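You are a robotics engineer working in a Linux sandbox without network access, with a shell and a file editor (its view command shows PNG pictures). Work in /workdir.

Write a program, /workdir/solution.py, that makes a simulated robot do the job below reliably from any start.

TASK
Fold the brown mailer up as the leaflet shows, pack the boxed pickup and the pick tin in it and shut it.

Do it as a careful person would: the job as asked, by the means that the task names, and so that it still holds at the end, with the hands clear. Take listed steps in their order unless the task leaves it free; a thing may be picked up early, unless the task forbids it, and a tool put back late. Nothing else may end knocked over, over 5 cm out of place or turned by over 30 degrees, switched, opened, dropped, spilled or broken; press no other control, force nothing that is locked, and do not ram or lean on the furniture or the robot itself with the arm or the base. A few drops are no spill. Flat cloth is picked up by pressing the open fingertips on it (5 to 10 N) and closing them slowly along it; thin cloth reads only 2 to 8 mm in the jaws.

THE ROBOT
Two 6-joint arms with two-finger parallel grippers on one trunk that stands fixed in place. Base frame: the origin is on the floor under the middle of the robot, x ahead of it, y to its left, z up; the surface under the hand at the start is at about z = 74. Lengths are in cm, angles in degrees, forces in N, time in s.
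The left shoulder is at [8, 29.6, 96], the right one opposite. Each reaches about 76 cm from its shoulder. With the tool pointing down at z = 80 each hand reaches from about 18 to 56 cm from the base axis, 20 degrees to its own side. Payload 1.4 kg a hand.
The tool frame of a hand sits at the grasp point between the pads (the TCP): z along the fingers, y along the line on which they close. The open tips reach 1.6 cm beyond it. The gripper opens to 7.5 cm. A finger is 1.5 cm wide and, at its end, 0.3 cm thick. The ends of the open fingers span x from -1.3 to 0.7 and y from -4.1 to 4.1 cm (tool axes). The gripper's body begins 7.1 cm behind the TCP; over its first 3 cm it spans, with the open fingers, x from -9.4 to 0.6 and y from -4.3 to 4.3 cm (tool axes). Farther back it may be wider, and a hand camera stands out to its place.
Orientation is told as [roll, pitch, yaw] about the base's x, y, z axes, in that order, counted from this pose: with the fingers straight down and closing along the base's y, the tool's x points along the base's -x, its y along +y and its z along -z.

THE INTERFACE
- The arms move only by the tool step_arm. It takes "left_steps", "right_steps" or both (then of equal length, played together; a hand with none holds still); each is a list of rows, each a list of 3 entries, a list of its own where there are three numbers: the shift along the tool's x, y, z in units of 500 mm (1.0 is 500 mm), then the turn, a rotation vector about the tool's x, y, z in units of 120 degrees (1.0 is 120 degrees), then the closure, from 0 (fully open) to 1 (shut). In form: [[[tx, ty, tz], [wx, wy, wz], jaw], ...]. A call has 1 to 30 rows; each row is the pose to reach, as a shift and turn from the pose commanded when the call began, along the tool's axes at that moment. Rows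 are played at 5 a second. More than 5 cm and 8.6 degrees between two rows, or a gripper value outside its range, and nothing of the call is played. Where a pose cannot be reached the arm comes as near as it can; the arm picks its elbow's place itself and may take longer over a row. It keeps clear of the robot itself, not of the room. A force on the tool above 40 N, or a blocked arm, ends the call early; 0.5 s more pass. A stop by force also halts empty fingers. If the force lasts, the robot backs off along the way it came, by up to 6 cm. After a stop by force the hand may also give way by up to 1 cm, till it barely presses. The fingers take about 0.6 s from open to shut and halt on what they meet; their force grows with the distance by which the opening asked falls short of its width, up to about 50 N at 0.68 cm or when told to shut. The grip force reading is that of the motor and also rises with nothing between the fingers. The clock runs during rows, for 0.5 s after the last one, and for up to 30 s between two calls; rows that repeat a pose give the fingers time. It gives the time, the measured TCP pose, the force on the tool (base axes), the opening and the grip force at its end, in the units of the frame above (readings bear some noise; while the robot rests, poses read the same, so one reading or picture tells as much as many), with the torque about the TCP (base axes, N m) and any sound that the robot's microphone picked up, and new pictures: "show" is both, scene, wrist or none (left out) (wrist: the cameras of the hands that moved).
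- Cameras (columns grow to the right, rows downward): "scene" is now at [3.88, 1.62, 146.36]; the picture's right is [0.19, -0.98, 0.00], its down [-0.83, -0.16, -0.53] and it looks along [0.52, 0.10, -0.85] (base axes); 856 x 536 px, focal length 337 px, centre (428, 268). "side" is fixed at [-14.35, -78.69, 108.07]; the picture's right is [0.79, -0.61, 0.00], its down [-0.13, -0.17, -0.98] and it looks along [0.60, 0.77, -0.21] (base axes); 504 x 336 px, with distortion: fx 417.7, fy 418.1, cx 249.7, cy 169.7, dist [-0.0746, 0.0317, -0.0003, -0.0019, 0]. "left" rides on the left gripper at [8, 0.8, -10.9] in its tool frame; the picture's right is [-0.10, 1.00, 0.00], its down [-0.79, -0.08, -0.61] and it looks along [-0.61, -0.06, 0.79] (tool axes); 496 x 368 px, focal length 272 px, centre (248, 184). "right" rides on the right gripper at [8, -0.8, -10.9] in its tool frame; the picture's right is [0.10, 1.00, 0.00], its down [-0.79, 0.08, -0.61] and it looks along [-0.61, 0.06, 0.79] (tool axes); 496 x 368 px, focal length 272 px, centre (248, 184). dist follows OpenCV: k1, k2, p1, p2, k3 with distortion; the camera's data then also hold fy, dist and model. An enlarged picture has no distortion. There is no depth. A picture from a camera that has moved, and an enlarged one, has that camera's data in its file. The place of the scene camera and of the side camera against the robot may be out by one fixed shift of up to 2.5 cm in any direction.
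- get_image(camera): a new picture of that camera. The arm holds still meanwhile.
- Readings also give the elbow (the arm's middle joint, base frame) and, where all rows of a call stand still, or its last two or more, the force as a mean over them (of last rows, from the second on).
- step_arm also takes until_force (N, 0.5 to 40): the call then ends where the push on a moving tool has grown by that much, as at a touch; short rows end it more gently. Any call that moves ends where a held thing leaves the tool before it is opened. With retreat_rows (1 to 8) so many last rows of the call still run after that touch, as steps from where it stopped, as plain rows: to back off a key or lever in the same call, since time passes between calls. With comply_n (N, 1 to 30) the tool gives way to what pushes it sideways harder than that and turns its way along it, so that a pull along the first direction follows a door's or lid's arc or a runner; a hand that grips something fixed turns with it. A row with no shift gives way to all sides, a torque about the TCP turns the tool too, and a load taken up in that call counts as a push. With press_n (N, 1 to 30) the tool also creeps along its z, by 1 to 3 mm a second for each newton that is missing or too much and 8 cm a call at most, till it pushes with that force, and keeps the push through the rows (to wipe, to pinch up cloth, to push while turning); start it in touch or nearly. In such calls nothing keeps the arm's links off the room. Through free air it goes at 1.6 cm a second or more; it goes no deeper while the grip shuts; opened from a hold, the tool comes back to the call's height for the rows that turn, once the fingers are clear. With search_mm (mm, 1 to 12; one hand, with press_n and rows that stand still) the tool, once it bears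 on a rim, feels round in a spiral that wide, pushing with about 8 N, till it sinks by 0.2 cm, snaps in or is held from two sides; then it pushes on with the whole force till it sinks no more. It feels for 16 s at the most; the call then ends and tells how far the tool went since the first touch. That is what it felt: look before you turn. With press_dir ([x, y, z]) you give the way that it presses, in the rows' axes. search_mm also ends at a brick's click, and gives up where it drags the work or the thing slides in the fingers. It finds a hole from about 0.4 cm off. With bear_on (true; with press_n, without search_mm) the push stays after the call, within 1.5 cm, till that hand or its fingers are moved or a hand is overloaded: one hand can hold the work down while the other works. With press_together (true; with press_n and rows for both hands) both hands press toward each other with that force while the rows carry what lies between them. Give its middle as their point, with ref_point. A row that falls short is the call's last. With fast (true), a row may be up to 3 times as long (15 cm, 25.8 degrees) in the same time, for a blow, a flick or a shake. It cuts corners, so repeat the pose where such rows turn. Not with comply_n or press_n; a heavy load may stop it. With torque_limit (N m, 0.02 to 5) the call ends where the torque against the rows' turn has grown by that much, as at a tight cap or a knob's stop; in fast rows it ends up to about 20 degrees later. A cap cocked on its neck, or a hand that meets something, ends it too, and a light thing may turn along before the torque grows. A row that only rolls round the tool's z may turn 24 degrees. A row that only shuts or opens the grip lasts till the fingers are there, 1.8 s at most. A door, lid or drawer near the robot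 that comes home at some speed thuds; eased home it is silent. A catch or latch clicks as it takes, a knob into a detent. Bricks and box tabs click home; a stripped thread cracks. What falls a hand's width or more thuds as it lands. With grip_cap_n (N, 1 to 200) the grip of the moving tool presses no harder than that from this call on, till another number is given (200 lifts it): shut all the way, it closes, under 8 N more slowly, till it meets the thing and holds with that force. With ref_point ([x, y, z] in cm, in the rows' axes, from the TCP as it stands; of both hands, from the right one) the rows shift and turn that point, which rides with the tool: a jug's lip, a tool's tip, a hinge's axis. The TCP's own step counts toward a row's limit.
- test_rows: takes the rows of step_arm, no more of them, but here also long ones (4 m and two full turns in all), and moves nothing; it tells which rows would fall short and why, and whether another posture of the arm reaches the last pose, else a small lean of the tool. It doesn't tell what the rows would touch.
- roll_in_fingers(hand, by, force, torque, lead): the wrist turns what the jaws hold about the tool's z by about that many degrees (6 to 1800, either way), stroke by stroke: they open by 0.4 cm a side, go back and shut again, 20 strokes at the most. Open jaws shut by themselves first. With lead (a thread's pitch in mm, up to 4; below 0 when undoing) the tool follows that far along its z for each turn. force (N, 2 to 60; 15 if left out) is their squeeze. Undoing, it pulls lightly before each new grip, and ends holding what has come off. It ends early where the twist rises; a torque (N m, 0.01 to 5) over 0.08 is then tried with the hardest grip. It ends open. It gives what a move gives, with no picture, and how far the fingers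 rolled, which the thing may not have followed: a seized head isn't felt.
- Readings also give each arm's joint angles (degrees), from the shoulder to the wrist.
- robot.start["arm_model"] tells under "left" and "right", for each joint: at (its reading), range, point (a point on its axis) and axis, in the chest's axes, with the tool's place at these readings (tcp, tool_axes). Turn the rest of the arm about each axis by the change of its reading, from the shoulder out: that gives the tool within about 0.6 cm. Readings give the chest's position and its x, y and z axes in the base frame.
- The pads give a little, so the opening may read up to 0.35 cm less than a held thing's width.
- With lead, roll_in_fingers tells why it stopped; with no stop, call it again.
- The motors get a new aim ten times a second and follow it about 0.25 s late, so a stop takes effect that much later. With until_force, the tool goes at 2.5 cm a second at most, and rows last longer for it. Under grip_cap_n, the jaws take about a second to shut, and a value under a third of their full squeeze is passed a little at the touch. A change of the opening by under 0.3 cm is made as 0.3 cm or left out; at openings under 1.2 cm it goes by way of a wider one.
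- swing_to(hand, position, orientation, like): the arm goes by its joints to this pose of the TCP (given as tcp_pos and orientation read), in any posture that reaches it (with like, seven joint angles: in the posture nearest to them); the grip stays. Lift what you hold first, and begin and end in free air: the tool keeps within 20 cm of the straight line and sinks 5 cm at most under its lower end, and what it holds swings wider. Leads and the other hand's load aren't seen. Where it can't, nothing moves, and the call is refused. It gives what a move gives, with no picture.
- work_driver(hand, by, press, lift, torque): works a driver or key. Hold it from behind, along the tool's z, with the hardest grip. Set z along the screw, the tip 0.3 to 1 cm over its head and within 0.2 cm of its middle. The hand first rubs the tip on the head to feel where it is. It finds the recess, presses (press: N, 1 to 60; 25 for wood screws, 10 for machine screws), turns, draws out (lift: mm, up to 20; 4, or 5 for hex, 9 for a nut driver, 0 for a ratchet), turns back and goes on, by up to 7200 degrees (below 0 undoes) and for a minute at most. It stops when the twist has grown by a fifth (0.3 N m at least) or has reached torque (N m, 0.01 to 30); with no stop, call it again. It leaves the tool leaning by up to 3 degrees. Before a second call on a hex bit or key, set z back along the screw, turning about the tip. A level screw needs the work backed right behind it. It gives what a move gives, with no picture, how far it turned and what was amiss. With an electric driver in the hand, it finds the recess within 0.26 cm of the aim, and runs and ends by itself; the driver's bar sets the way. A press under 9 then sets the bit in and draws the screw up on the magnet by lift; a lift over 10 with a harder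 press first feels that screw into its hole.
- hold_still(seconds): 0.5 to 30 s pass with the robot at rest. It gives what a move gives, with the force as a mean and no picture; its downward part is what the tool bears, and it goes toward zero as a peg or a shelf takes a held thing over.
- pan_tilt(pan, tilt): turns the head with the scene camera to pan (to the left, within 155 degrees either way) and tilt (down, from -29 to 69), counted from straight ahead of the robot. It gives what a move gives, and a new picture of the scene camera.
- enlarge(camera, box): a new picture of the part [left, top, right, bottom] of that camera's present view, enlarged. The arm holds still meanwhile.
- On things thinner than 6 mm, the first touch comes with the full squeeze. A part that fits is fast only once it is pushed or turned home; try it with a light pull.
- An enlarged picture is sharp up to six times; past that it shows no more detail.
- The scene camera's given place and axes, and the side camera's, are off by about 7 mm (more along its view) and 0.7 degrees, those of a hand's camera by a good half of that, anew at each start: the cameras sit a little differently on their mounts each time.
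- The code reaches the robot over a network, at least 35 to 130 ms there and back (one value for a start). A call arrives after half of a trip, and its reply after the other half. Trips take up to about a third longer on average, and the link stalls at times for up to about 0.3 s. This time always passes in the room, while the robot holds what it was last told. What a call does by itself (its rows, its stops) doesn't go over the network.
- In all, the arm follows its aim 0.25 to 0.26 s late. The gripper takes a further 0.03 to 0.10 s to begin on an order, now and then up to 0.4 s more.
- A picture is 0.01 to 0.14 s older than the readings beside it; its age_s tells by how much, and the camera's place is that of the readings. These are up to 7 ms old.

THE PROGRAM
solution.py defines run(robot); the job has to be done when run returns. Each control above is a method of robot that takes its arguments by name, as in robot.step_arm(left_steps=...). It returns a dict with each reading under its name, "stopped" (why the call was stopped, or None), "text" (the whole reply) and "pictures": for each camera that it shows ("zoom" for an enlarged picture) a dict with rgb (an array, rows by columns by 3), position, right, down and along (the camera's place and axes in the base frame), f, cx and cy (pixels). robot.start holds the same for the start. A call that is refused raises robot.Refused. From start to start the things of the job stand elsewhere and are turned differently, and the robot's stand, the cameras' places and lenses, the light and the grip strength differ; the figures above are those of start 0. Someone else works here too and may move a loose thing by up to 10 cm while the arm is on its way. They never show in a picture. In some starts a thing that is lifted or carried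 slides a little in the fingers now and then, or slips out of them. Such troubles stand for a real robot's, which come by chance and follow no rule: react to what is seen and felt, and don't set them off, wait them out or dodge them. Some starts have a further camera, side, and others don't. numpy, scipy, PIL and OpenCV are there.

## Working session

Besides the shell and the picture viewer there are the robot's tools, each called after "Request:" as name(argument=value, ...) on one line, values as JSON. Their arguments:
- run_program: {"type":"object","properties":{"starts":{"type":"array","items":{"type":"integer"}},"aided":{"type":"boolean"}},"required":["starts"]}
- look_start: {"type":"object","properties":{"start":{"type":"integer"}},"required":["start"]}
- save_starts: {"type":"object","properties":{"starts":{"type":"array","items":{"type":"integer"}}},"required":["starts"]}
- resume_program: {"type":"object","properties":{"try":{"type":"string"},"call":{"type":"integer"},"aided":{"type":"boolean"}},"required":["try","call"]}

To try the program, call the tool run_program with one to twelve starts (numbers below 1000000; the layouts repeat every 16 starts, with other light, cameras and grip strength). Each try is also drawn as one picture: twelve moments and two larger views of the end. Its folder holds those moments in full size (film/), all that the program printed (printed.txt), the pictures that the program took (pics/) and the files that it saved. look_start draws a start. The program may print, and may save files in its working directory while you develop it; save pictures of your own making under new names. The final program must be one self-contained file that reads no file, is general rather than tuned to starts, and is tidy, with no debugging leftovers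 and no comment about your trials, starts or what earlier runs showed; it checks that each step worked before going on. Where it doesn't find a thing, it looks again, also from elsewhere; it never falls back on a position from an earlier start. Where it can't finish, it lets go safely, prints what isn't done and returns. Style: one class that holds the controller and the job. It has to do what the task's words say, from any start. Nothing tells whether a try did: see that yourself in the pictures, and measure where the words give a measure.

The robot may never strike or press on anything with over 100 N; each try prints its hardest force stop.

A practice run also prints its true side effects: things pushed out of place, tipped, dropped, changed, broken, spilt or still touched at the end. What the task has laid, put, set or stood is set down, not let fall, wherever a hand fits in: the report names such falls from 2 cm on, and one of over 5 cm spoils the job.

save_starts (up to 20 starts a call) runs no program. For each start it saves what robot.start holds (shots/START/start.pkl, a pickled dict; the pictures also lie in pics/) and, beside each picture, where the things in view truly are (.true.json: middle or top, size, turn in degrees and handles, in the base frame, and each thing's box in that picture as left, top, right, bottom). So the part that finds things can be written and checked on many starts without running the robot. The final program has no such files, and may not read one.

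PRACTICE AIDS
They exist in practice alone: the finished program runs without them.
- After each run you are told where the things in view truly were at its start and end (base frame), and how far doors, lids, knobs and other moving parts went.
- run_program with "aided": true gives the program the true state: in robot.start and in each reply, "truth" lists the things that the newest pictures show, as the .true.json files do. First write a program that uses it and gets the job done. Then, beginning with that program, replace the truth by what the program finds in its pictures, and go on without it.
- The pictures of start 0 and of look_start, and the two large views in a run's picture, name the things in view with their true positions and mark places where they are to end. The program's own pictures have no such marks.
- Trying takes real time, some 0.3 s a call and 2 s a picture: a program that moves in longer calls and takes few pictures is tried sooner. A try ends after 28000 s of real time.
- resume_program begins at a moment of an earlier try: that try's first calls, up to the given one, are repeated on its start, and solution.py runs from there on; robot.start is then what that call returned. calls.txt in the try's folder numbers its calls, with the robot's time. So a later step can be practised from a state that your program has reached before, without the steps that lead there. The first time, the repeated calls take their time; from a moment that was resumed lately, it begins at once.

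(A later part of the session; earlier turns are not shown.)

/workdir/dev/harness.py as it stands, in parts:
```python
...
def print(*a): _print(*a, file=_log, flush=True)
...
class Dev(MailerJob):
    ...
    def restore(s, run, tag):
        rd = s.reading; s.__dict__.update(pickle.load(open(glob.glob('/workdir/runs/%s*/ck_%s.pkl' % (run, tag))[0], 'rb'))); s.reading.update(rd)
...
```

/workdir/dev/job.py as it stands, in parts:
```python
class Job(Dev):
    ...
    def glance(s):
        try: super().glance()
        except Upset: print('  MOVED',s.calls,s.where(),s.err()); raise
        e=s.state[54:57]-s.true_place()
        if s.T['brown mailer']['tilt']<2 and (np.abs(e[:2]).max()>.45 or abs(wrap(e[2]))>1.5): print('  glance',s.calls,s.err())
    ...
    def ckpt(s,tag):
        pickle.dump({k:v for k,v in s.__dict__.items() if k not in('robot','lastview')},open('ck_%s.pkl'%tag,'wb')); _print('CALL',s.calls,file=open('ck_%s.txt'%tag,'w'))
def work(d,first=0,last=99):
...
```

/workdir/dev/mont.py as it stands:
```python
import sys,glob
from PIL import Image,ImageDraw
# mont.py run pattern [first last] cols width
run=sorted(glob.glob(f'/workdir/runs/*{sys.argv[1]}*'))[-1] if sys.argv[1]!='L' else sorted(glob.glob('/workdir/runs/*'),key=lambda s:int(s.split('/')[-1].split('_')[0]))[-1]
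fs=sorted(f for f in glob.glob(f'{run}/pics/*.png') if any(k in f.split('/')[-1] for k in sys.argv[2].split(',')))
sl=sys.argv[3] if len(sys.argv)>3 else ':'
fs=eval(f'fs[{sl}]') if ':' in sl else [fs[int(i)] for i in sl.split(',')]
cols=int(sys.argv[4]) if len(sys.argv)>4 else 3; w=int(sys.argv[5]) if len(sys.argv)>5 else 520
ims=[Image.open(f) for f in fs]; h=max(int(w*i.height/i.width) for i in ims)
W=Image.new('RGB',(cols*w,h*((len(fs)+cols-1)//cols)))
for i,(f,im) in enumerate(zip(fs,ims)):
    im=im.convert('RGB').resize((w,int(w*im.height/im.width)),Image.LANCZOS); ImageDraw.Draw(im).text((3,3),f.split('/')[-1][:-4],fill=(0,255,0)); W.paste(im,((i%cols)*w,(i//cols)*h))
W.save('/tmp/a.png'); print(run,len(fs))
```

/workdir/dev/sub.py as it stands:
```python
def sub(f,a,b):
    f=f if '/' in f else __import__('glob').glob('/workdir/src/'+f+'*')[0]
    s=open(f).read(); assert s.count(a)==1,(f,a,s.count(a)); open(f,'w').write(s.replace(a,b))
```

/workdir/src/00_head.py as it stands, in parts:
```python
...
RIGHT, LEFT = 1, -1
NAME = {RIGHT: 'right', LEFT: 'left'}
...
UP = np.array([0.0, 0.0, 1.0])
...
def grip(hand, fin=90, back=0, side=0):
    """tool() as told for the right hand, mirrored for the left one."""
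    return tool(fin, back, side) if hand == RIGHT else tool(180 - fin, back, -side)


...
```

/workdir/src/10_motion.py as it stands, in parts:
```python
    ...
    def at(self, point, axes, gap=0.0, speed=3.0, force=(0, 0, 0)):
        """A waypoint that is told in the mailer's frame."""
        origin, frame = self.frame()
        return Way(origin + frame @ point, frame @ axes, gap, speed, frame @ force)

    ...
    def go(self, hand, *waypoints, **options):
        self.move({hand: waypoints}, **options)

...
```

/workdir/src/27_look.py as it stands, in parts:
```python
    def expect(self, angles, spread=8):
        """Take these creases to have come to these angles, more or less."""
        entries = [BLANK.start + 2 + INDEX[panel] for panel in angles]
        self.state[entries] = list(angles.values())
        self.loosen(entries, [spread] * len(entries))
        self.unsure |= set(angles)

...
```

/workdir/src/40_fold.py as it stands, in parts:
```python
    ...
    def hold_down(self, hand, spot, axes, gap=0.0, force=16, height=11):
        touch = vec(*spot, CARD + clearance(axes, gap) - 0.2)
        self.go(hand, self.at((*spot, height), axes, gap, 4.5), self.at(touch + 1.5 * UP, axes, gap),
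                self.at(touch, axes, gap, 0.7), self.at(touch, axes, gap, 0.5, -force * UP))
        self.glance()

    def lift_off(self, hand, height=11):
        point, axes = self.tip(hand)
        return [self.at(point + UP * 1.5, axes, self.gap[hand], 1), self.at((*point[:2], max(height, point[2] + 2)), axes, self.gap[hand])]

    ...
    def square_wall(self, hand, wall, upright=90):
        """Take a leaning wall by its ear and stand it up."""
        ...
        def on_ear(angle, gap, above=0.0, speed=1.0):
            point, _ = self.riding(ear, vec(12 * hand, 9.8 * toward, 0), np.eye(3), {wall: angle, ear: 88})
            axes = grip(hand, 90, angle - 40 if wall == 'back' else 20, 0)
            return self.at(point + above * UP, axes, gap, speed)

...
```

Request:
resume_program(try="069_start13", call=194, aided=true)

```text
start 13: the program ran to its end; ended at 466 s after 66 calls; force stops 0; side effects: none; picture: runs/071_start13/film.png
truly, at the start (base frame, cm): brown mailer middle [35.2, -3.3, 74.1], turned -79.0 degrees; boxed pickup middle [46.8, 24.4, 75.3], turned -12.0 degrees; brown mailer inside top [35.6, -3.2, 74.3], turned -79.0 degrees; pick tin middle [36.5, -35.6, 74.8], turned 139.0 degrees; brown mailer left outer wall middle [32.9, 9.3, 74.1], turned to -0.0 degrees (shut 90.0, open 0.0); brown mailer left wall top middle [32.2, 13.0, 74.1], turned to 0.0 degrees (shut 90.0, open 0.0); brown mailer left front ear middle [24.3, 6.4, 74.1], turned to -0.0 degrees (shut 90.0, open 0.0); brown mailer left inner wall middle [31.5, 16.6, 74.1], turned to 0.0 degrees (shut 90.0, open 0.0); brown mailer left back ear middle [41.9, 9.6, 74.1], turned to 0.0 degrees (shut 90.0, open 0.0); brown mailer front wall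 middle [26.3, -5.0, 74.1], turned to 0.0 degrees (shut 90.0, open 0.0); brown mailer back wall middle [44.2, -1.6, 74.1], turned to -0.0 degrees (shut 90.0, open 0.0); brown mailer right wall top middle [38.3, -19.6, 74.1], turned to 0.0 degrees (shut 90.0, open 0.0); brown mailer right inner wall middle [38.9, -23.3, 74.1], turned to 0.0 degrees (shut 90.0, open 0.0); brown mailer right front ear middle [28.5, -16.3, 74.1], turned to -0.0 degrees (shut 90.0, open 0.0); brown mailer right outer wall middle [37.6, -15.9, 74.1], turned to -0.0 degrees (shut 90.0, open 0.0); brown mailer left lid wing middle [51.0, 10.6, 74.1], turned to 0.0 degrees (shut 90.0, open 0.0)
truly, at the end (base frame, cm): brown mailer middle [38.7, -0.9, 74.1], turned -86.0 degrees; boxed pickup middle [41.4, 42.5, 75.3], turned 20.0 degrees; brown mailer inside top [39.1, -0.9, 74.3], turned -86.0 degrees; pick tin middle [41.5, -40.0, 74.8], turned 129.0 degrees; brown mailer right wall top middle [39.6, -14.6, 79.8], turned to 35.3 degrees (shut 90.0, open 0.0); brown mailer left lid wing middle [45.3, 10.4, 86.4], turned to -0.3 degrees (shut 90.0, open 0.0); brown mailer right lid wing middle [46.3, -11.1, 86.5], turned to 12.6 degrees (shut 90.0, open 0.0); brown mailer right inner wall middle [39.4, -11.5, 81.5], turned to 71.7 degrees (shut 90.0, open 0.0); brown mailer left inner wall middle [37.2, 19.4, 74.3], turned to 0.9 degrees (shut 90.0, open 0.0); brown mailer right outer wall middle [39.5, -12.4, 76.8], turned to 50.7 degrees (shut 90.0, open 0.0); brown mailer left wall top middle [37.5, 15.6, 74.2], turned to 1.0 degrees (shut 90.0, open 0.0); brown mailer right front ear middle [35.5, -10.3, 77.9], turned to 87.3 degrees (shut 90.0, open 0.0); brown mailer right back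 ear middle [43.0, -9.9, 77.8], turned to 83.8 degrees (shut 90.0, open 0.0); brown mailer left front ear middle [34.2, 7.8, 77.9], turned to 90.1 degrees (shut 90.0, open 0.0); brown mailer left back ear middle [41.7, 8.6, 77.8], turned to 84.4 degrees (shut 90.0, open 0.0); brown mailer left outer wall middle [37.8, 11.9, 74.2], turned to 0.4 degrees (shut 90.0, open 0.0)
truly, parts that move: brown mailer left outer wall turns from 90 (shut) to 0 (open) degrees: -0 at the start, -0 to 1.8 on the way, 0.4 at the end; brown mailer left wall top turns from 90 (shut) to 0 (open) degrees: 0 at the start, 0 to 1 on the way, 1 at the end; brown mailer left front ear turns from 90 (shut) to 0 (open) degrees: -0 at the start, -0 to 90.6 on the way, 90.1 at the end; brown mailer left inner wall turns from 90 (shut) to 0 (open) degrees: 0 at the start, 0 to 0.9 on the way, 0.9 at the end; brown mailer left back ear turns from 90 (shut) to 0 (open) degrees: 0 at the start, 0 to 89.4 on the way, 84.4 at the end; brown mailer front wall turns from 90 (shut) to 0 (open) degrees: 0 at the start, 0 to 81.8 on the way, 81.8 at the end; brown mailer back wall turns from 90 (shut) to 0 (open) degrees: -0 at the start, -0 to 89.9 on the way, 81.6 at the end; brown mailer right wall top turns from 90 (shut) to 0 (open) degrees: 0 at the start, -0.3 to 70.8 on the way, 35.3 at the end
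```

```bash
cd /workdir; dev/l
```

```text
== runs/071_start13
   198 square_wall:1020 R [ 9.1 -4.2  5.2] F [ 0. -0.  2.] w 3.55 Ro=0 Rt=0 Ri=0 front=69 back=60 Lfe=91 Lbe=85  
   200 square_wall:1021 R [ 9.  -4.1  5.1] F [-0.  0. -0.] w 0.26 Ro=-0 Rt=0 Ri=0 front=69 back=60 Lfe=91 Lbe=85  
   202 square_wall:1022 R [ 9.  -3.   4.6] F [ 1. -4.  9.] w 0.26 Ro=-0 Rt=0 Ri=0 front=78 back=60 Lfe=91 Lbe=85  
   204 square_wall:1023 R [ 9.  -3.2 11.6] F [ 1.  0. -1.] w 3.55 Ro=-0 Rt=0 Ri=0 front=78 back=60 Lfe=91 Lbe=85  
   206 square_wall:1020 R [9.1 5.2 5.3] F [0. 0. 2.] w 3.55 Ro=-0 Rt=0 Ri=0 front=78 back=60 Lfe=91 Lbe=85  
   208 square_wall:1021 R [9.1 5.2 5.2] F [-2.  2.  2.] w 0.22 Ro=0 Rt=0 Ri=0 front=78 back=60 Lfe=91 Lbe=85  
   210 square_wall:1022 R [8.9 2.6 4.2] F [-0.  4.  0.] w 0.22 Ro=0 Rt=0 Ri=0 front=78 back=90 Lfe=91 Lbe=85  
   212 square_wall:1023 R [ 9.2  3.2 11.3] F [-1.  2. -2.] w 3.52 Ro=0 Rt=0 Ri=0 front=78 back=81 Lfe=91 Lbe=85  
  pried Ri 13/13
   226 square_wall:1020 L [-9.1 -3.3  4.7] F [ 1. -0.  2.] w 3.49 Ro=90 Rt=56 Ri=121 front=80 back=80 Lfe=89 Lbe=85  
   228 square_wall:1021 L [-9.  -3.2  4.6] F [1. 1. 0.] w 0.26 Ro=90 Rt=58 Ri=120 front=80 back=81 Lfe=90 Lbe=85  
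   230 square_wall:1022 L [-9.1 -2.9  4.5] F [-1. -6. 11.] w 0.26 Ro=90 Rt=59 Ri=120 front=81 back=81 Lfe=90 Lbe=85 off -0.1 0.3 1 
   232 square_wall:1023 L [-9.2 -3.1 11.4] F [-1.  0. -2.] w 3.46 Ro=90 Rt=60 Ri=120 front=81 back=81 Lfe=90 Lbe=85  
   234 square_wall:1020 L [-9.2  3.3  4.8] F [-1.  0.  2.] w 3.46 Ro=90 Rt=60 Ri=120 front=81 back=81 Lfe=90 Lbe=85  
   236 square_wall:1021 L [-9.1  3.2  4.8] F [1. 0. 0.] w 0.26 Ro=90 Rt=60 Ri=120 front=81 back=81 Lfe=90 Lbe=89  
   238 square_wall:1022 L [-9.1  2.9  4.8] F [0. 1. 4.] w 0.26 Ro=90 Rt=60 Ri=119 front=81 back=81 Lfe=90 Lbe=89 off -0.1 0.0 2 
   240 square_wall:1023 L [-9.2  3.1 11.6] F [-0. -0. -2.] w 3.46 Ro=90 Rt=60 Ri=119 front=81 back=81 Lfe=90 Lbe=85 off -0.1 0.0 2 
   242 press_tabs:1033 R [8.9 3.3 3.3] F [ 0. -1. -0.] w 0.9 Ro=90 Rt=60 Ri=119 front=81 back=81 Lfe=90 Lbe=85 off -0.1 0.1 2 
   244 press_tabs:1035 R [9.  3.3 2.7] F [-1.  2.  8.] w 0.9 Ro=90 Rt=61 Ri=119 front=81 back=81 Lfe=90 Lbe=85  
   246 press_tabs:1035 R [9.  3.  2.3] F [ 0. -2. 25.] w 0.9 Ro=90 Rt=62 Ri=118 front=81 back=81 Lfe=90 Lbe=85  
   248 press_tabs:1035 R [9.4 2.7 1.8] F [-1. -1. 26.] w 0.9 Ro=90 Rt=65 Ri=115 front=82 back=82 Lfe=90 Lbe=85  
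   250 press_tabs:1035 R [9.1 2.6 1.7] F [ 1. -1. 24.] w 1.31 Ro=90 Rt=66 Ri=109 front=82 back=82 Lfe=90 Lbe=85  
   252 press_tabs:1036 R [8.8 3.2 2.8] F [-1.  2. -0.] w 1.31 Ro=90 Rt=64 Ri=111 front=82 back=82 Lfe=90 Lbe=85  
fold_sideR 258 (38.7 -0.9 -86)    front=77 back=81 Rfe=92/87! Ro=50 Rt=87/35! Ri=35/72!
NOT DONE the right side is not locked
  upset the right side is not locked w 7.46 7.46
```

```bash
cd /workdir; ls runs/071_start13/pics | grep png | tr '\n' ' '; python3 dev/mont.py 071 zoom 1,3,4,7,14,15 3 600
```

```text
233_zoom.png 235_zoom.png 237_zoom.png 239_zoom.png 241_zoom.png 243_zoom.png 246_zoom.png 248_zoom.png 250_zoom.png 252_zoom.png 257_right.png 258_zoom.png 267_zoom.png 269_zoom.png 271_zoom.png 273_zoom.png 276_zoom.png 278_zoom.png 280_zoom.png 282_zoom.png 284_zoom.png 286_zoom.png 288_zoom.png 290_zoom.png 292_zoom.png 294_zoom.png 297_zoom.png 298_right.png 299_left.png 300_zoom.png /workdir/runs/071_start13 6
```

View /tmp/a.png

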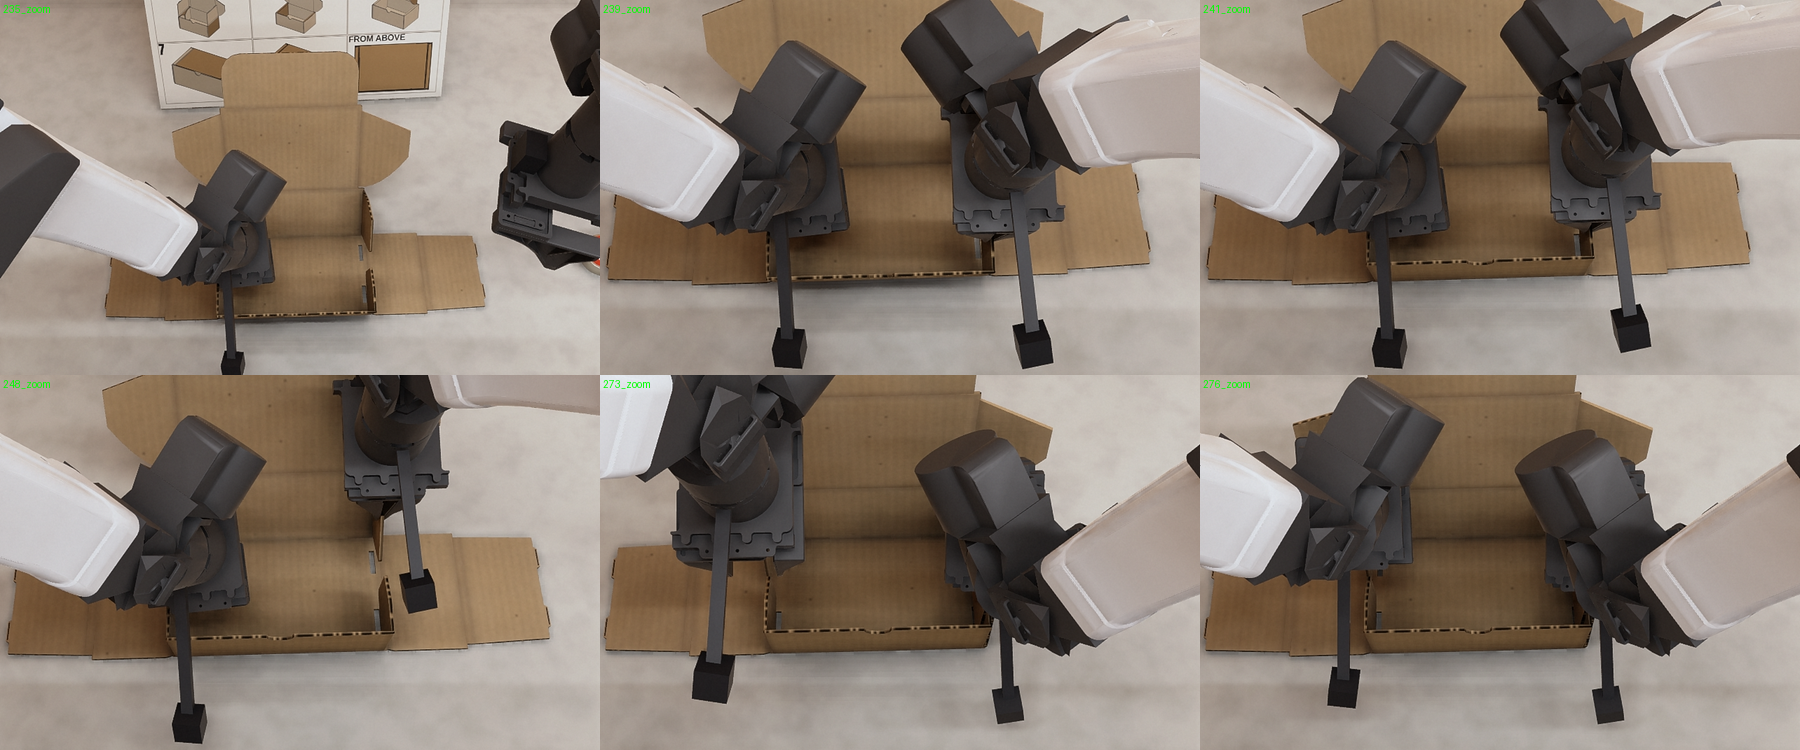

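```bash
cd /workdir; python3 - <<'E'
import sys; sys.path.insert(0,'dev')
from sub import sub
sub('40',"axes = grip(hand, 90, angle - 40 if wall == 'back' else 20, 0)","axes = grip(hand, 90, angle - 40 if wall == 'back' else 103 - angle, 0)")
sub('40',"""        self.go(hand, on_ear(first, 0), on_ear(first, 0), grip_cap_n=12)
        self.go(hand, *[on_ear(angle, 0, 0, 0.6) for angle in np.linspace(first, upright, 4)[1:]])""",
"""        self.go(hand, *[on_ear(first, 0)] * 3, grip_cap_n=30)
        self.go(hand, *[on_ear(angle, 0, 0, 0.6) for angle in np.linspace(first, upright, 4)[1:]])""")
sub('40',"def square_wall(self, hand, wall, upright=90):","def square_wall(self, hand, wall, upright=93):")
sub('40',"self.square_wall(-hand, wall, 93)","self.square_wall(-hand, wall, 96)")
sub('40',"self.expect({wall: upright - 9})","self.expect({wall: 81})")
E
cat > dev/r.py <<'E'
def run(robot):
    d=Job(robot); d.restore('069_start13','6'); d.give_up=1
    d.watch=[(n,h) for h in NAME for n in ('outer','top','inner')]+['front','back']; d.watching=('press_tabs','square_wall')
    work(d,6,13)
E
dev/mk r
```

```text
(no output)
```

Request:
resume_program(try="069_start13", call=194, aided=true)

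```text
start 13: the program ran to its end; ended at 477 s after 66 calls; force stops 1, the hardest at 40 N; side effects: none; picture: runs/072_start13/film.png
truly, at the start (base frame, cm): brown mailer middle [35.2, -3.3, 74.1], turned -79.0 degrees; boxed pickup middle [46.8, 24.4, 75.3], turned -12.0 degrees; brown mailer inside top [35.6, -3.2, 74.3], turned -79.0 degrees; pick tin middle [36.5, -35.6, 74.8], turned 139.0 degrees; brown mailer left outer wall middle [32.9, 9.3, 74.1], turned to -0.0 degrees (shut 90.0, open 0.0); brown mailer left wall top middle [32.2, 13.0, 74.1], turned to 0.0 degrees (shut 90.0, open 0.0); brown mailer left front ear middle [24.3, 6.4, 74.1], turned to -0.0 degrees (shut 90.0, open 0.0); brown mailer left inner wall middle [31.5, 16.6, 74.1], turned to 0.0 degrees (shut 90.0, open 0.0); brown mailer left back ear middle [41.9, 9.6, 74.1], turned to 0.0 degrees (shut 90.0, open 0.0); brown mailer front wall middle [26.3, -5.0, 74.1], turned to 0.0 degrees (shut 90.0, open 0.0); brown mailer back wall middle [44.2, -1.6, 74.1], turned to -0.0 degrees (shut 90.0, open 0.0); brown mailer right wall top middle [38.3, -19.6, 74.1], turned to 0.0 degrees (shut 90.0, open 0.0); brown mailer right inner wall middle [38.9, -23.3, 74.1], turned to 0.0 degrees (shut 90.0, open 0.0); brown mailer right front ear middle [28.5, -16.3, 74.1], turned to -0.0 degrees (shut 90.0, open 0.0); brown mailer right outer wall middle [37.6, -15.9, 74.1], turned to -0.0 degrees (shut 90.0, open 0.0); brown mailer left lid wing middle [51.0, 10.6, 74.1], turned to 0.0 degrees (shut 90.0, open 0.0)
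truly, at the end (base frame, cm): brown mailer middle [34.5, -1.8, 74.1], turned -91.0 degrees; boxed pickup middle [41.4, 42.5, 75.3], turned 20.0 degrees; brown mailer inside top [34.9, -1.8, 74.3], turned -91.0 degrees; pick tin middle [41.5, -40.0, 74.8], turned 129.0 degrees; brown mailer right lid wing middle [41.4, -12.6, 86.5], turned to 12.6 degrees (shut 90.0, open 0.0); brown mailer right wall top middle [34.4, -15.6, 79.8], turned to 33.9 degrees (shut 90.0, open 0.0); brown mailer right inner wall middle [34.4, -12.5, 81.5], turned to 71.8 degrees (shut 90.0, open 0.0); brown mailer left lid wing middle [42.2, 8.9, 86.4], turned to -0.3 degrees (shut 90.0, open 0.0); brown mailer left inner wall middle [34.8, 18.5, 74.3], turned to 1.0 degrees (shut 90.0, open 0.0); brown mailer right outer wall middle [34.4, -13.4, 76.8], turned to 50.6 degrees (shut 90.0, open 0.0); brown mailer right back ear middle [38.2, -11.1, 77.8], turned to 83.8 degrees (shut 90.0, open 0.0); brown mailer right front ear middle [30.6, -10.9, 77.9], turned to 87.0 degrees (shut 90.0, open 0.0); brown mailer left wall top middle [34.7, 14.8, 74.2], turned to 1.0 degrees (shut 90.0, open 0.0); brown mailer tuck flap middle [43.2, -1.9, 94.9], turned to 0.0 degrees (shut 90.0, open 0.0); brown mailer left back ear middle [38.4, 7.4, 77.8], turned to 84.4 degrees (shut 90.0, open 0.0); brown mailer left front ear middle [30.8, 7.3, 77.9], turned to 89.1 degrees (shut 90.0, open 0.0)
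truly, parts that move: brown mailer left outer wall turns from 90 (shut) to 0 (open) degrees: -0 at the start, -0 to 0.3 on the way, 0.3 at the end; brown mailer left wall top turns from 90 (shut) to 0 (open) degrees: 0 at the start, 0 to 1 on the way, 1 at the end; brown mailer left front ear turns from 90 (shut) to 0 (open) degrees: -0 at the start, -0 to 90.6 on the way, 89.1 at the end; brown mailer left inner wall turns from 90 (shut) to 0 (open) degrees: 0 at the start, 0 to 1 on the way, 1 at the end; brown mailer left back ear turns from 90 (shut) to 0 (open) degrees: 0 at the start, 0 to 90.4 on the way, 84.4 at the end; brown mailer front wall turns from 90 (shut) to 0 (open) degrees: 0 at the start, 0 to 91.1 on the way, 81.1 at the end; brown mailer back wall turns from 90 (shut) to 0 (open) degrees: -0 at the start, -0 to 92.4 on the way, 81.1 at the end; brown mailer right wall top turns from 90 (shut) to 0 (open) degrees: 0 at the start, -0.3 to 67.7 on the way, 33.9 at the end
```

```bash
cd /workdir; dev/l | grep -v 'square_wall:102[01]' | sed 's/ [RL][oti]=-\?[01]\b//g'
```

```text
== runs/072_start13
   202 square_wall:1022 R [ 9.  -2.3  4.2] F [-1. -1.  0.] w 0.22 front=91 back=60  
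   204 square_wall:1023 R [ 9.  -2.9 11.5] F [-3.  3. -2.] w 3.52 front=78 back=60  
   210 square_wall:1022 R [8.9 2.4 4.1] F [-0.  3. -0.] w 0.22 front=78 back=92  
   212 square_wall:1023 R [ 9.2  3.  11.2] F [-2.  1. -1.] w 3.52 front=78 back=81  
  pried Ri 13/13
   230 square_wall:1022 L [-9.1 -2.7  4.6] F [-1. -4. 10.] w 0.26 Ro=90 Rt=59 Ri=120 front=81 back=81 off -0.1 0.6 -0 
   232 square_wall:1023 L [-9.1 -2.8 11.3] F [ 1.  2. -1.] w 3.52 Ro=90 Rt=60 Ri=120 front=81 back=81 off -0.1 0.6 -0 
   238 square_wall:1022 L [-8.9  3.   4.8] F [-0.  2.  5.] w 0.26 Ro=90 Rt=60 Ri=120 front=81 back=81 off -0.1 0.4 2 
   240 square_wall:1023 L [-9.3  2.9 11.4] F [ 1.  1. -2.] w 3.52 Ro=90 Rt=60 Ri=120 front=81 back=81 off -0.1 0.4 2 
   242 press_tabs:1033 R [8.9 3.3 3.3] F [ 0. -1.  0.] w 0.83 Ro=90 Rt=60 Ri=120 front=81 back=81 off -0.1 0.4 2 
   244 press_tabs:1035 R [9.  3.4 2.9] F [ 2. -8. 19.] w 0.83 Ro=90 Rt=60 Ri=120 front=81 back=81 off -0.1 0.5 1 
   246 press_tabs:1035 R [9.1 3.3 2.5] F [ 2. -9. 26.] w 0.83 Ro=90 Rt=60 Ri=120 front=81 back=81 off -0.2 0.7 1 
   248 press_tabs:1035 R [9.3 3.1 2.2] F [ 2. -9. 28.] w 0.83 Ro=90 Rt=60 Ri=119 front=81 back=81 off -0.2 0.7 1 
  STOP 249 press_tabs:1035 stopped in row 2 (right hand): the force on the tool passed its limit 
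   250 press_tabs:1035 R [8.7 3.8 2.9] F [-0.  2.  6.] w 1.34 Ro=90 Rt=59 Ri=116 front=81 back=81 off -0.2 1.2 -0 
  upset stopped in row 2 (right hand): the force on the tool passed its limit at 40 N (the readings are from after the stop); the commanded pose is now the measured one w 1.34 3.52
fold_sideR 258 (34.5 -1.8 -91)    front=78 back=80 Rfe=92/87! Rbe=108/84! Ro=51 Rt=43/34! Ri=64/72!
NOT DONE the right side is not locked
  upset the right side is not locked w 7.49 7.49
```

```bash
cd /workdir
cat > dev/r.py <<'E'
def run(robot):
    d=Job(robot); d.restore('069_start13','6'); h=RIGHT
    d.hold_down(-h,(-4.3*h,0),grip(-h,90,30,12),0,20,13)
    for wall in ('front','back'): d.square_wall(h,wall)
    d.go(h,d.at((16,0,12),grip(h,90,20,0))); d.go(-h,*d.lift_off(-h,12)); d.ckpt('sq'); print('sq',d.calls)
    d.watch=['front','back',('front ear',-1),('back ear',-1)]; d.watching=('pull',)
    def E(z,gap,b,y,F=0,sp=.6): return d.at((-9*h,y,z),grip(-h,90,b,0),gap,sp,-F*UP)
    def pull(z,cap,b,y):
        d.go(-h,E(z,0,b,y),E(z,0,b,y),E(z,0,b,y),grip_cap_n=cap)
        d.go(-h,E((z+.9)/2,0,b,y,8))
        d.go(-h,E(.9,0,b,y,12))
    for z,cap,b,y in ((2.8,10,25,0),(2.8,20,25,0),(3.6,10,25,0),(2.8,6,25,0)):
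        print(z,cap,b,y); d.go(-h,E(z+1,3,b,y,0,2),E(z,3,b,y)); pull(z,cap,b,y); d.go(-h,*[E(1.2,3,b,y)]*3); d.glance()
E
dev/mk r
```

```text
(no output)
```

Request:
resume_program(try="069_start13", call=194, aided=true)

```text
start 13: the program crashed; ended at 423 s after 37 calls; force stops 1, the hardest at 49 N; side effects: spares box left front ear is still touched; spares box left back ear is still touched; picture: runs/073_start13/film.png
truly, at the start (base frame, cm): brown mailer middle [35.2, -3.3, 74.1], turned -79.0 degrees; boxed pickup middle [46.8, 24.4, 75.3], turned -12.0 degrees; brown mailer inside top [35.6, -3.2, 74.3], turned -79.0 degrees; pick tin middle [36.5, -35.6, 74.8], turned 139.0 degrees; brown mailer left outer wall middle [32.9, 9.3, 74.1], turned to -0.0 degrees (shut 90.0, open 0.0); brown mailer left wall top middle [32.2, 13.0, 74.1], turned to 0.0 degrees (shut 90.0, open 0.0); brown mailer left front ear middle [24.3, 6.4, 74.1], turned to -0.0 degrees (shut 90.0, open 0.0); brown mailer left inner wall middle [31.5, 16.6, 74.1], turned to 0.0 degrees (shut 90.0, open 0.0); brown mailer left back ear middle [41.9, 9.6, 74.1], turned to 0.0 degrees (shut 90.0, open 0.0); brown mailer front wall middle [26.3, -5.0, 74.1], turned to 0.0 degrees (shut 90.0, open 0.0); brown mailer back wall middle [44.2, -1.6, 74.1], turned to -0.0 degrees (shut 90.0, open 0.0); brown mailer right wall top middle [38.3, -19.6, 74.1], turned to 0.0 degrees (shut 90.0, open 0.0); brown mailer right inner wall middle [38.9, -23.3, 74.1], turned to 0.0 degrees (shut 90.0, open 0.0); brown mailer right front ear middle [28.5, -16.3, 74.1], turned to -0.0 degrees (shut 90.0, open 0.0); brown mailer right outer wall middle [37.6, -15.9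, 74.1], turned to -0.0 degrees (shut 90.0, open 0.0); brown mailer left lid wing middle [51.0, 10.6, 74.1], turned to 0.0 degrees (shut 90.0, open 0.0)
truly, at the end (base frame, cm): brown mailer middle [39.3, 0.4, 74.2], turned -86.0 degrees; boxed pickup middle [41.4, 42.5, 75.3], turned 20.0 degrees; brown mailer inside top [39.7, 0.4, 74.3], turned -86.0 degrees; pick tin middle [41.5, -40.0, 74.8], turned 129.0 degrees; brown mailer left front ear middle [34.9, 8.9, 77.9], turned to 94.0 degrees (shut 90.0, open 0.0); brown mailer left back ear middle [42.3, 9.7, 77.8], turned to 88.1 degrees (shut 90.0, open 0.0); brown mailer left outer wall middle [38.4, 13.2, 74.2], turned to 0.0 degrees (shut 90.0, open 0.0); brown mailer left wall top middle [38.1, 16.9, 74.2], turned to 0.5 degrees (shut 90.0, open 0.0); brown mailer front wall middle [33.0, -0.1, 77.5], turned to 79.7 degrees (shut 90.0, open 0.0); brown mailer right lid wing middle [47.2, -9.7, 86.5], turned to 12.6 degrees (shut 90.0, open 0.0); brown mailer back wall middle [45.5, 0.9, 77.6], turned to 80.6 degrees (shut 90.0, open 0.0); brown mailer left lid wing middle [46.2, 11.7, 86.4], turned to -0.3 degrees (shut 90.0, open 0.0); brown mailer right front ear middle [36.2, -8.9, 77.9], turned to 89.6 degrees (shut 90.0, open 0.0); brown mailer left inner wall middle [37.8, 20.7, 74.2], turned to 0.2 degrees (shut 90.0, open 0.0); brown mailer right back ear middle [43.7, -8.6, 77.8], turned to 83.6 degrees (shut 90.0, open 0.0); brown mailer right wall top middle [40.5, -16.1, 74.2], turned to 0.3 degrees (shut 90.0, open 0.0)
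truly, parts that move: brown mailer left outer wall turns from 90 (shut) to 0 (open) degrees: -0 at the start, -0 to 0.2 on the way, 0 at the end; brown mailer left wall top turns from 90 (shut) to 0 (open) degrees: 0 at the start, 0 to 0.5 on the way, 0.5 at the end; brown mailer left front ear turns from 90 (shut) to 0 (open) degrees: -0 at the start, -0 to 117.6 on the way, 94 at the end; brown mailer left inner wall turns from 90 (shut) to 0 (open) degrees: 0 at the start, 0 to 0.2 on the way, 0.2 at the end; brown mailer left back ear turns from 90 (shut) to 0 (open) degrees: 0 at the start, 0 to 119.5 on the way, 88.1 at the end; brown mailer front wall turns from 90 (shut) to 0 (open) degrees: 0 at the start, 0 to 90.8 on the way, 79.7 at the end; brown mailer back wall turns from 90 (shut) to 0 (open) degrees: -0 at the start, -0 to 92.4 on the way, 80.6 at the end; brown mailer right wall top turns from 90 (shut) to 0 (open) degrees: 0 at the start, 0 to 0.3 on the way, 0.3 at the end
Traceback (most recent call last):
  File "solution.py", line 1553, in run
    try: _run(robot)
         ~~~~^^^^^^^
  File "solution.py", line 1549, in run
    print(z,cap,b,y); d.go(-h,E(z+1,3,b,y,0,2),E(z,3,b,y)); pull(z,cap,b,y); d.go(-h,*[E(1.2,3,b,y)]*3); d.glance()
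                                                            ~~~~^^^^^^^^^^^
  File "solution.py", line 1547, in pull
    d.go(-h,E(.9,0,b,y,12))
    ~~~~^^^^^^^^^^^^^^^^^^^
  File "solution.py", line 428, in go
    self.move({hand: waypoints}, **options)
    ~~~~~~~~~^^^^^^^^^^^^^^^^^^^^^^^^^^^^^^
  File "solution.py", line 1470, in move
    try: super().move(paths,**k)
         ~~~~~~~~~~~~^^^^^^^^^^^
  File "solution.py", line 425, in move
    raise Upset(stop or 'a pose is out of reach')
<run_path>.Upset: stopped in row 3 (left hand): the force on the tool passed its limit at 49 N (the readings are from after the stop); the commanded pose is now the measured one
```

```bash
cd /workdir; dev/l
```

```text
== runs/073_start13
sq 206
2.8 10 25 0
   209 pull:1545 L [-9.   0.1  2.9] F [-1.  0.  1.] w 0.22 front=78 back=80 Lfe=91 Lbe=91 off -0.4 -0.4 0 
   211 pull:1546 L [-9.1 -0.2  1.8] F [ 1. -1. 11.] w 0.29 front=81 back=90 Lfe=91 Lbe=90 off -0.2 -0.2 -1 
   213 pull:1547 L [-9.1 -0.2  0.7] F [-3. -4. 15.] w 0.29 front=90 back=92 Lfe=90 Lbe=90 off -0.2 -0.3 0 
2.8 20 25 0
   218 pull:1545 L [-9.  -0.   2.9] F [ 0. -0.  3.] w 0.19 front=78 back=81 Lfe=88 Lbe=88  
   220 pull:1546 L [-7.8  0.1  2.3] F [ 4. -6. 21.] w 0.19 front=82 back=83 Lfe=105 Lbe=105  
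   222 pull:1547 L [-7.2  0.2  1.4] F [ 3. -8. 25.] w 0.29 front=87 back=88 Lfe=118 Lbe=120 off -0.4 0.5 3 
3.6 10 25 0
   227 pull:1545 L [-9.  -0.   3.7] F [-0. -0.  0.] w 0.06 front=78 back=81 Lfe=89 Lbe=85  
   229 pull:1546 L [-9.1 -0.2  2.9] F [-2. -7. 31.] w 0.06 front=80 back=81 Lfe=92 Lbe=86  
  STOP 230 pull:1547 stopped in row 3 (left hand): the force on the tool passed its limit a
   231 pull:1547 L [-8.7  0.2  3.4] F [-0. -3. 16.] w 0.06 front=80 back=81 Lfe=94 Lbe=88  
Traceback (most recent call last):
  File "solution.py", line 1553, in run
    try: _run(robot)
         ~~~~^^^^^^^
  File "solution.py", line 1549, in run
    print(z,cap,b,y); d.go(-h,E(z+1,3,b,y,0,2),E(z,3,b,y)); pull(z,cap,b,y); d.go(-h,*[E(1.2,3,b,y)]*3); d.glance()
                                                            ~~~~^^^^^^^^^^^
  File "solution.py", line 1547, in pull
    d.go(-h,E(.9,0,b,y,12))
    ~~~~^^^^^^^^^^^^^^^^^^^
  File "solution.py", line 428, in go
    self.move({hand: waypoints}, **options)
    ~~~~~~~~~^^^^^^^^^^^^^^^^^^^^^^^^^^^^^^
  File "solution.py", line 1470, in move
    try: super().move(paths,**k)
         ~~~~~~~~~~~~^^^^^^^^^^^
  File "solution.py", line 425, in move
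    raise Upset(stop or 'a pose is out of reach')
<run_path>.Upset: stopped in row 3 (left hand): the force on the tool passed its limit at 49 N (the readings are from after the stop); the commanded pose is now the measured one
```

```bash
cd /workdir; cat > dev/r.py <<'E'
def run(robot):
    d=Job(robot); d.restore('073_start13','sq'); h=RIGHT
    d.watch=['front','back',('front ear',-1),('back ear',-1)]; d.watching=('pull',)
    def E(z,gap,b,y,F=0,sp=.5): return d.at((-9*h,y,z),grip(-h,90,b,0),gap,sp,-F*UP)
    def pull(z,cap,b,y):
        d.go(-h,*[E(z,0,b,y)]*5,E(z-.4,0,b,y,4),E(.7,0,b,y,8),E(.7,0,b,y,8),grip_cap_n=cap)
    for z,cap,b,y in ((2.4,8,27,.2),(2.0,8,27,.2),(2.4,5,27,.2),(2.4,8,27,.6),(2.4,8,27,-.2),(2.4,12,27,.2),(1.7,10,27,.2),(2.4,8,35,.8),(2.4,8,20,-.4)):
        print(z,cap,b,y); d.go(-h,E(z+1,2,b,y,0,2),E(z,2,b,y))
        try: pull(z,cap,b,y)
        except Upset: pass
        d.go(-h,*[E(1.2,2,b,y)]*3); d.glance()
    d.go(-h,*d.lift_off(-h,13))
E
dev/mk r
```

```text
(no output)
```

Request:
resume_program(try="073_start13", call=206, aided=true)

```text
start 13: the program ran to its end; ended at 466 s after 46 calls; force stops 0; side effects: none; picture: runs/074_start13/film.png
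truly, at the start (base frame, cm): brown mailer middle [35.2, -3.3, 74.1], turned -79.0 degrees; boxed pickup middle [46.8, 24.4, 75.3], turned -12.0 degrees; brown mailer inside top [35.6, -3.2, 74.3], turned -79.0 degrees; pick tin middle [36.5, -35.6, 74.8], turned 139.0 degrees; brown mailer left outer wall middle [32.9, 9.3, 74.1], turned to -0.0 degrees (shut 90.0, open 0.0); brown mailer left wall top middle [32.2, 13.0, 74.1], turned to 0.0 degrees (shut 90.0, open 0.0); brown mailer left front ear middle [24.3, 6.4, 74.1], turned to -0.0 degrees (shut 90.0, open 0.0); brown mailer left inner wall middle [31.5, 16.6, 74.1], turned to 0.0 degrees (shut 90.0, open 0.0); brown mailer left back ear middle [41.9, 9.6, 74.1], turned to 0.0 degrees (shut 90.0, open 0.0); brown mailer front wall middle [26.3, -5.0, 74.1], turned to 0.0 degrees (shut 90.0, open 0.0); brown mailer back wall middle [44.2, -1.6, 74.1], turned to -0.0 degrees (shut 90.0, open 0.0); brown mailer right wall top middle [38.3, -19.6, 74.1], turned to 0.0 degrees (shut 90.0, open 0.0); brown mailer right inner wall middle [38.9, -23.3, 74.1], turned to 0.0 degrees (shut 90.0, open 0.0); brown mailer right front ear middle [28.5, -16.3, 74.1], turned to -0.0 degrees (shut 90.0, open 0.0); brown mailer right outer wall middle [37.6, -15.9, 74.1], turned to -0.0 degrees (shut 90.0, open 0.0); brown mailer left lid wing middle [51.0, 10.6, 74.1], turned to 0.0 degrees (shut 90.0, open 0.0)
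truly, at the end (base frame, cm): brown mailer middle [35.3, 1.2, 74.1], turned -81.0 degrees; boxed pickup middle [41.4, 42.5, 75.3], turned 20.0 degrees; brown mailer inside top [35.7, 1.3, 74.3], turned -81.0 degrees; pick tin middle [41.5, -40.0, 74.8], turned 129.0 degrees; brown mailer left lid wing middle [42.1, 13.3, 86.1], turned to -0.3 degrees (shut 90.0, open 0.0); brown mailer right lid wing middle [45.1, -8.0, 86.3], turned to 12.6 degrees (shut 90.0, open 0.0); brown mailer left front ear middle [30.0, 9.5, 77.9], turned to 88.2 degrees (shut 90.0, open 0.0); brown mailer left back ear middle [37.9, 11.7, 78.0], turned to 68.0 degrees (shut 90.0, open 0.0); brown mailer lid middle [43.9, 2.6, 86.1], turned to 2.6 degrees (shut 90.0, open 0.0); brown mailer right back ear middle [40.9, -7.3, 78.0], turned to 83.5 degrees (shut 90.0, open 0.0); brown mailer right wall top middle [38.0, -15.2, 74.2], turned to 0.3 degrees (shut 90.0, open 0.0); brown mailer right inner wall middle [38.6, -18.8, 74.2], turned to -0.0 degrees (shut 90.0, open 0.0); brown mailer right front ear middle [32.9, -8.3, 77.9], turned to 89.6 degrees (shut 90.0, open 0.0); brown mailer right outer wall middle [37.4, -11.4, 74.2], turned to 0.0 degrees (shut 90.0, open 0.0); brown mailer left outer wall middle [33.2, 13.8, 74.1], turned to -0.0 degrees (shut 90.0, open 0.0); brown mailer front wall middle [29.0, 0.2, 77.5], turned to 78.3 degrees (shut 90.0, open 0.0)
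truly, parts that move: brown mailer left outer wall turns from 90 (shut) to 0 (open) degrees: -0 at the start, -0 to -0 on the way, -0 at the end; brown mailer left wall top turns from 90 (shut) to 0 (open) degrees: 0 at the start, 0 to 0.5 on the way, 0.5 at the end; brown mailer left front ear turns from 90 (shut) to 0 (open) degrees: -0 at the start, -0 to 91.9 on the way, 88.2 at the end; brown mailer left inner wall turns from 90 (shut) to 0 (open) degrees: 0 at the start, 0 to 0.2 on the way, 0.2 at the end; brown mailer left back ear turns from 90 (shut) to 0 (open) degrees: 0 at the start, 0 to 84.8 on the way, 68 at the end; brown mailer front wall turns from 90 (shut) to 0 (open) degrees: 0 at the start, 0 to 92.5 on the way, 78.3 at the end; brown mailer back wall turns from 90 (shut) to 0 (open) degrees: -0 at the start, -0 to 92.4 on the way, 74.3 at the end; brown mailer right wall top turns from 90 (shut) to 0 (open) degrees: 0 at the start, 0 to 0.3 on the way, 0.3 at the end
```

```bash
cd /workdir; dev/l
```

```text
== runs/074_start13
2.4 8 27 0.2
   209 pull:1542 L [-9.2  0.1  1. ] F [-2. -3. 22.] w 0.19 front=92 back=78 Lfe=92 Lbe=74 off -0.6 -0.5 0 
2.0 8 27 0.2
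   214 pull:1542 L [-9.   0.3  0.7] F [-1. -1. 15.] w 0.1 front=92 back=78 Lfe=90 Lbe=68 off -0.2 -0.5 1 
2.4 5 27 0.2
   219 pull:1542 L [-8.8  0.8  1.1] F [-1. -1. 17.] w 0.06 front=92 back=77 Lfe=90 Lbe=68 off -0.0 -0.2 1 
2.4 8 27 0.6
   224 pull:1542 L [-9.   0.6  1.1] F [-3. -3. 22.] w 0.0 front=92 back=76 Lfe=88 Lbe=67 off -0.2 -0.9 2 
2.4 8 27 -0.2
   229 pull:1542 L [-9.4 -0.5  0.5] F [-1. -0.  8.] w 0.29 front=92 back=75 Lfe=88 Lbe=68 off -0.4 -0.9 2 
2.4 12 27 0.2
   234 pull:1542 L [-8.9  0.6  1.1] F [-1. -1. 23.] w 0.06 front=92 back=75 Lfe=92 Lbe=68 off -0.3 -0.4 1 
1.7 10 27 0.2
   239 pull:1542 L [-9.3 -0.1  0.5] F [0. 1. 3.] w 0.16 front=91 back=75 Lfe=88 Lbe=68 off -0.4 -0.6 3 
2.4 8 35 0.8
   244 pull:1542 L [-9.2  0.9  1. ] F [-3. -5. 24.] w 0.0 front=92 back=74 Lfe=90 Lbe=68 off -0.4 -1.0 2 
2.4 8 20 -0.4
   249 pull:1542 L [-9.1 -0.4  0.8] F [-1. -1. 12.] w 0.26 front=92 back=74 Lfe=90 Lbe=68 off -0.3 -0.5 1 
```

```bash
cd /workdir
cat > dev/r.py <<'E'
def run(robot):
    d=Job(robot); d.restore('073_start13','sq'); h=RIGHT
    d.watch=['front','back',('front ear',-1),('back ear',-1)]; d.watching=('pull',)
    def E(z,gap,x,y,F=0,sp=.5): return d.at((-x*h,y,z),grip(-h,180,0,0),gap,sp,-F*UP)
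    def pull(x,y,F):
        d.go(-h,E(6.8,7.5,x,y),E(6.8,7.5,x,y,F),E(6.8,7.5,x,y,F),*[E(z,g,x,y,F,.15) for z,g in ((6.65,6.5),(6.45,5.4),(6.3,4.6))],grip_cap_n=20)
    for x,y,F in ((9,0,14),(9,0,9),(9,.4,14),(9,-.4,14),(9.5,0,14),(8.5,0,14),(9,0,20)):
        print(x,y,F); d.go(-h,E(11,7.5,x,y,0,3),E(8,7.5,x,y,0,2))
        try: pull(x,y,F)
        except Upset: pass
        d.go(-h,E(8,4.6,x,y)); d.glance()
    d.go(-h,*d.lift_off(-h,13))
E
dev/mk r
```

```text
(no output)
```

Request:
resume_program(try="073_start13", call=206, aided=true)

```text
start 13: the program crashed; ended at 406 s after 5 calls; force stops 0; side effects: none; picture: runs/075_start13/film.png
truly, at the start (base frame, cm): brown mailer middle [35.2, -3.3, 74.1], turned -79.0 degrees; boxed pickup middle [46.8, 24.4, 75.3], turned -12.0 degrees; brown mailer inside top [35.6, -3.2, 74.3], turned -79.0 degrees; pick tin middle [36.5, -35.6, 74.8], turned 139.0 degrees; brown mailer left outer wall middle [32.9, 9.3, 74.1], turned to -0.0 degrees (shut 90.0, open 0.0); brown mailer left wall top middle [32.2, 13.0, 74.1], turned to 0.0 degrees (shut 90.0, open 0.0); brown mailer left front ear middle [24.3, 6.4, 74.1], turned to -0.0 degrees (shut 90.0, open 0.0); brown mailer left inner wall middle [31.5, 16.6, 74.1], turned to 0.0 degrees (shut 90.0, open 0.0); brown mailer left back ear middle [41.9, 9.6, 74.1], turned to 0.0 degrees (shut 90.0, open 0.0); brown mailer front wall middle [26.3, -5.0, 74.1], turned to 0.0 degrees (shut 90.0, open 0.0); brown mailer back wall middle [44.2, -1.6, 74.1], turned to -0.0 degrees (shut 90.0, open 0.0); brown mailer right wall top middle [38.3, -19.6, 74.1], turned to 0.0 degrees (shut 90.0, open 0.0); brown mailer right inner wall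 middle [38.9, -23.3, 74.1], turned to 0.0 degrees (shut 90.0, open 0.0); brown mailer right front ear middle [28.5, -16.3, 74.1], turned to -0.0 degrees (shut 90.0, open 0.0); brown mailer right outer wall middle [37.6, -15.9, 74.1], turned to -0.0 degrees (shut 90.0, open 0.0); brown mailer left lid wing middle [51.0, 10.6, 74.1], turned to 0.0 degrees (shut 90.0, open 0.0)
truly, at the end (base frame, cm): brown mailer middle [39.6, -0.5, 74.2], turned -80.0 degrees; brown mailer inside top [40.0, -0.4, 74.3], turned -80.0 degrees; pick tin middle [41.5, -40.0, 74.8], turned 129.0 degrees; brown mailer left back ear middle [41.7, 9.5, 77.8], turned to 78.5 degrees (shut 90.0, open 0.0); brown mailer left front ear middle [34.3, 7.8, 77.9], turned to 89.1 degrees (shut 90.0, open 0.0); brown mailer left lid wing middle [45.5, 11.5, 86.3], turned to -0.3 degrees (shut 90.0, open 0.0); brown mailer left outer wall middle [37.4, 12.2, 74.2], turned to 0.1 degrees (shut 90.0, open 0.0); brown mailer left wall top middle [36.8, 15.9, 74.2], turned to 0.5 degrees (shut 90.0, open 0.0); brown mailer right lid wing middle [48.5, -9.8, 86.4], turned to 12.6 degrees (shut 90.0, open 0.0); brown mailer right front ear middle [37.3, -10.0, 77.9], turned to 89.6 degrees (shut 90.0, open 0.0); brown mailer lid middle [47.3, 0.9, 86.4], turned to -1.3 degrees (shut 90.0, open 0.0); brown mailer back wall middle [45.7, 0.6, 77.6], turned to 80.5 degrees (shut 90.0, open 0.0); brown mailer front wall middle [33.3, -1.5, 77.5], turned to 78.3 degrees (shut 90.0, open 0.0); brown mailer right back ear middle [44.8, -9.0, 77.8], turned to 83.7 degrees (shut 90.0, open 0.0); brown mailer right wall top middle [42.4, -16.8, 74.2], turned to 0.3 degrees (shut 90.0, open 0.0); brown mailer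 right outer wall middle [41.7, -13.1, 74.1], turned to -0.0 degrees (shut 90.0, open 0.0)
truly, parts that move: brown mailer left outer wall turns from 90 (shut) to 0 (open) degrees: -0 at the start, -0 to 0.1 on the way, 0.1 at the end; brown mailer left wall top turns from 90 (shut) to 0 (open) degrees: 0 at the start, 0 to 0.5 on the way, 0.5 at the end; brown mailer left front ear turns from 90 (shut) to 0 (open) degrees: -0 at the start, -0 to 90.6 on the way, 89.1 at the end; brown mailer left inner wall turns from 90 (shut) to 0 (open) degrees: 0 at the start, 0 to 0.2 on the way, 0.2 at the end; brown mailer left back ear turns from 90 (shut) to 0 (open) degrees: 0 at the start, 0 to 84.8 on the way, 78.5 at the end; brown mailer front wall turns from 90 (shut) to 0 (open) degrees: 0 at the start, 0 to 79.3 on the way, 78.3 at the end; brown mailer back wall turns from 90 (shut) to 0 (open) degrees: -0 at the start, -0 to 92.4 on the way, 80.5 at the end; brown mailer right wall top turns from 90 (shut) to 0 (open) degrees: 0 at the start, 0 to 0.3 on the way, 0.3 at the end
Traceback (most recent call last):
  File "solution.py", line 1552, in run
    try: _run(robot)
         ~~~~^^^^^^^
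  File "solution.py", line 1547, in run
    d.go(-h,E(8,4.6,x,y)); d.glance()
                           ~~~~~~~~^^
  File "solution.py", line 1503, in glance
    try: super().glance()
         ~~~~~~~~~~~~~~^^
  File "solution.py", line 714, in glance
    raise Upset('the mailer has moved')
<run_path>.Upset: the mailer has moved
```

```bash
cd /workdir; dev/l
```

```text
== runs/075_start13
9 0 14
   209 pull:1542 L [-9.2 -0.2  6.3] F [ 1. -5. 18.] w 4.58 front=79 back=92 Lfe=90 Lbe=82 off -0.3 -0.1 2 
  MOVED 211 glance:1504 err -0.7 0.2 -8.5
Traceback (most recent call last):
  File "solution.py", line 1552, in run
    try: _run(robot)
         ~~~~^^^^^^^
  File "solution.py", line 1547, in run
    d.go(-h,E(8,4.6,x,y)); d.glance()
                           ~~~~~~~~^^
  File "solution.py", line 1503, in glance
    try: super().glance()
         ~~~~~~~~~~~~~~^^
  File "solution.py", line 714, in glance
    raise Upset('the mailer has moved')
<run_path>.Upset: the mailer has moved
```

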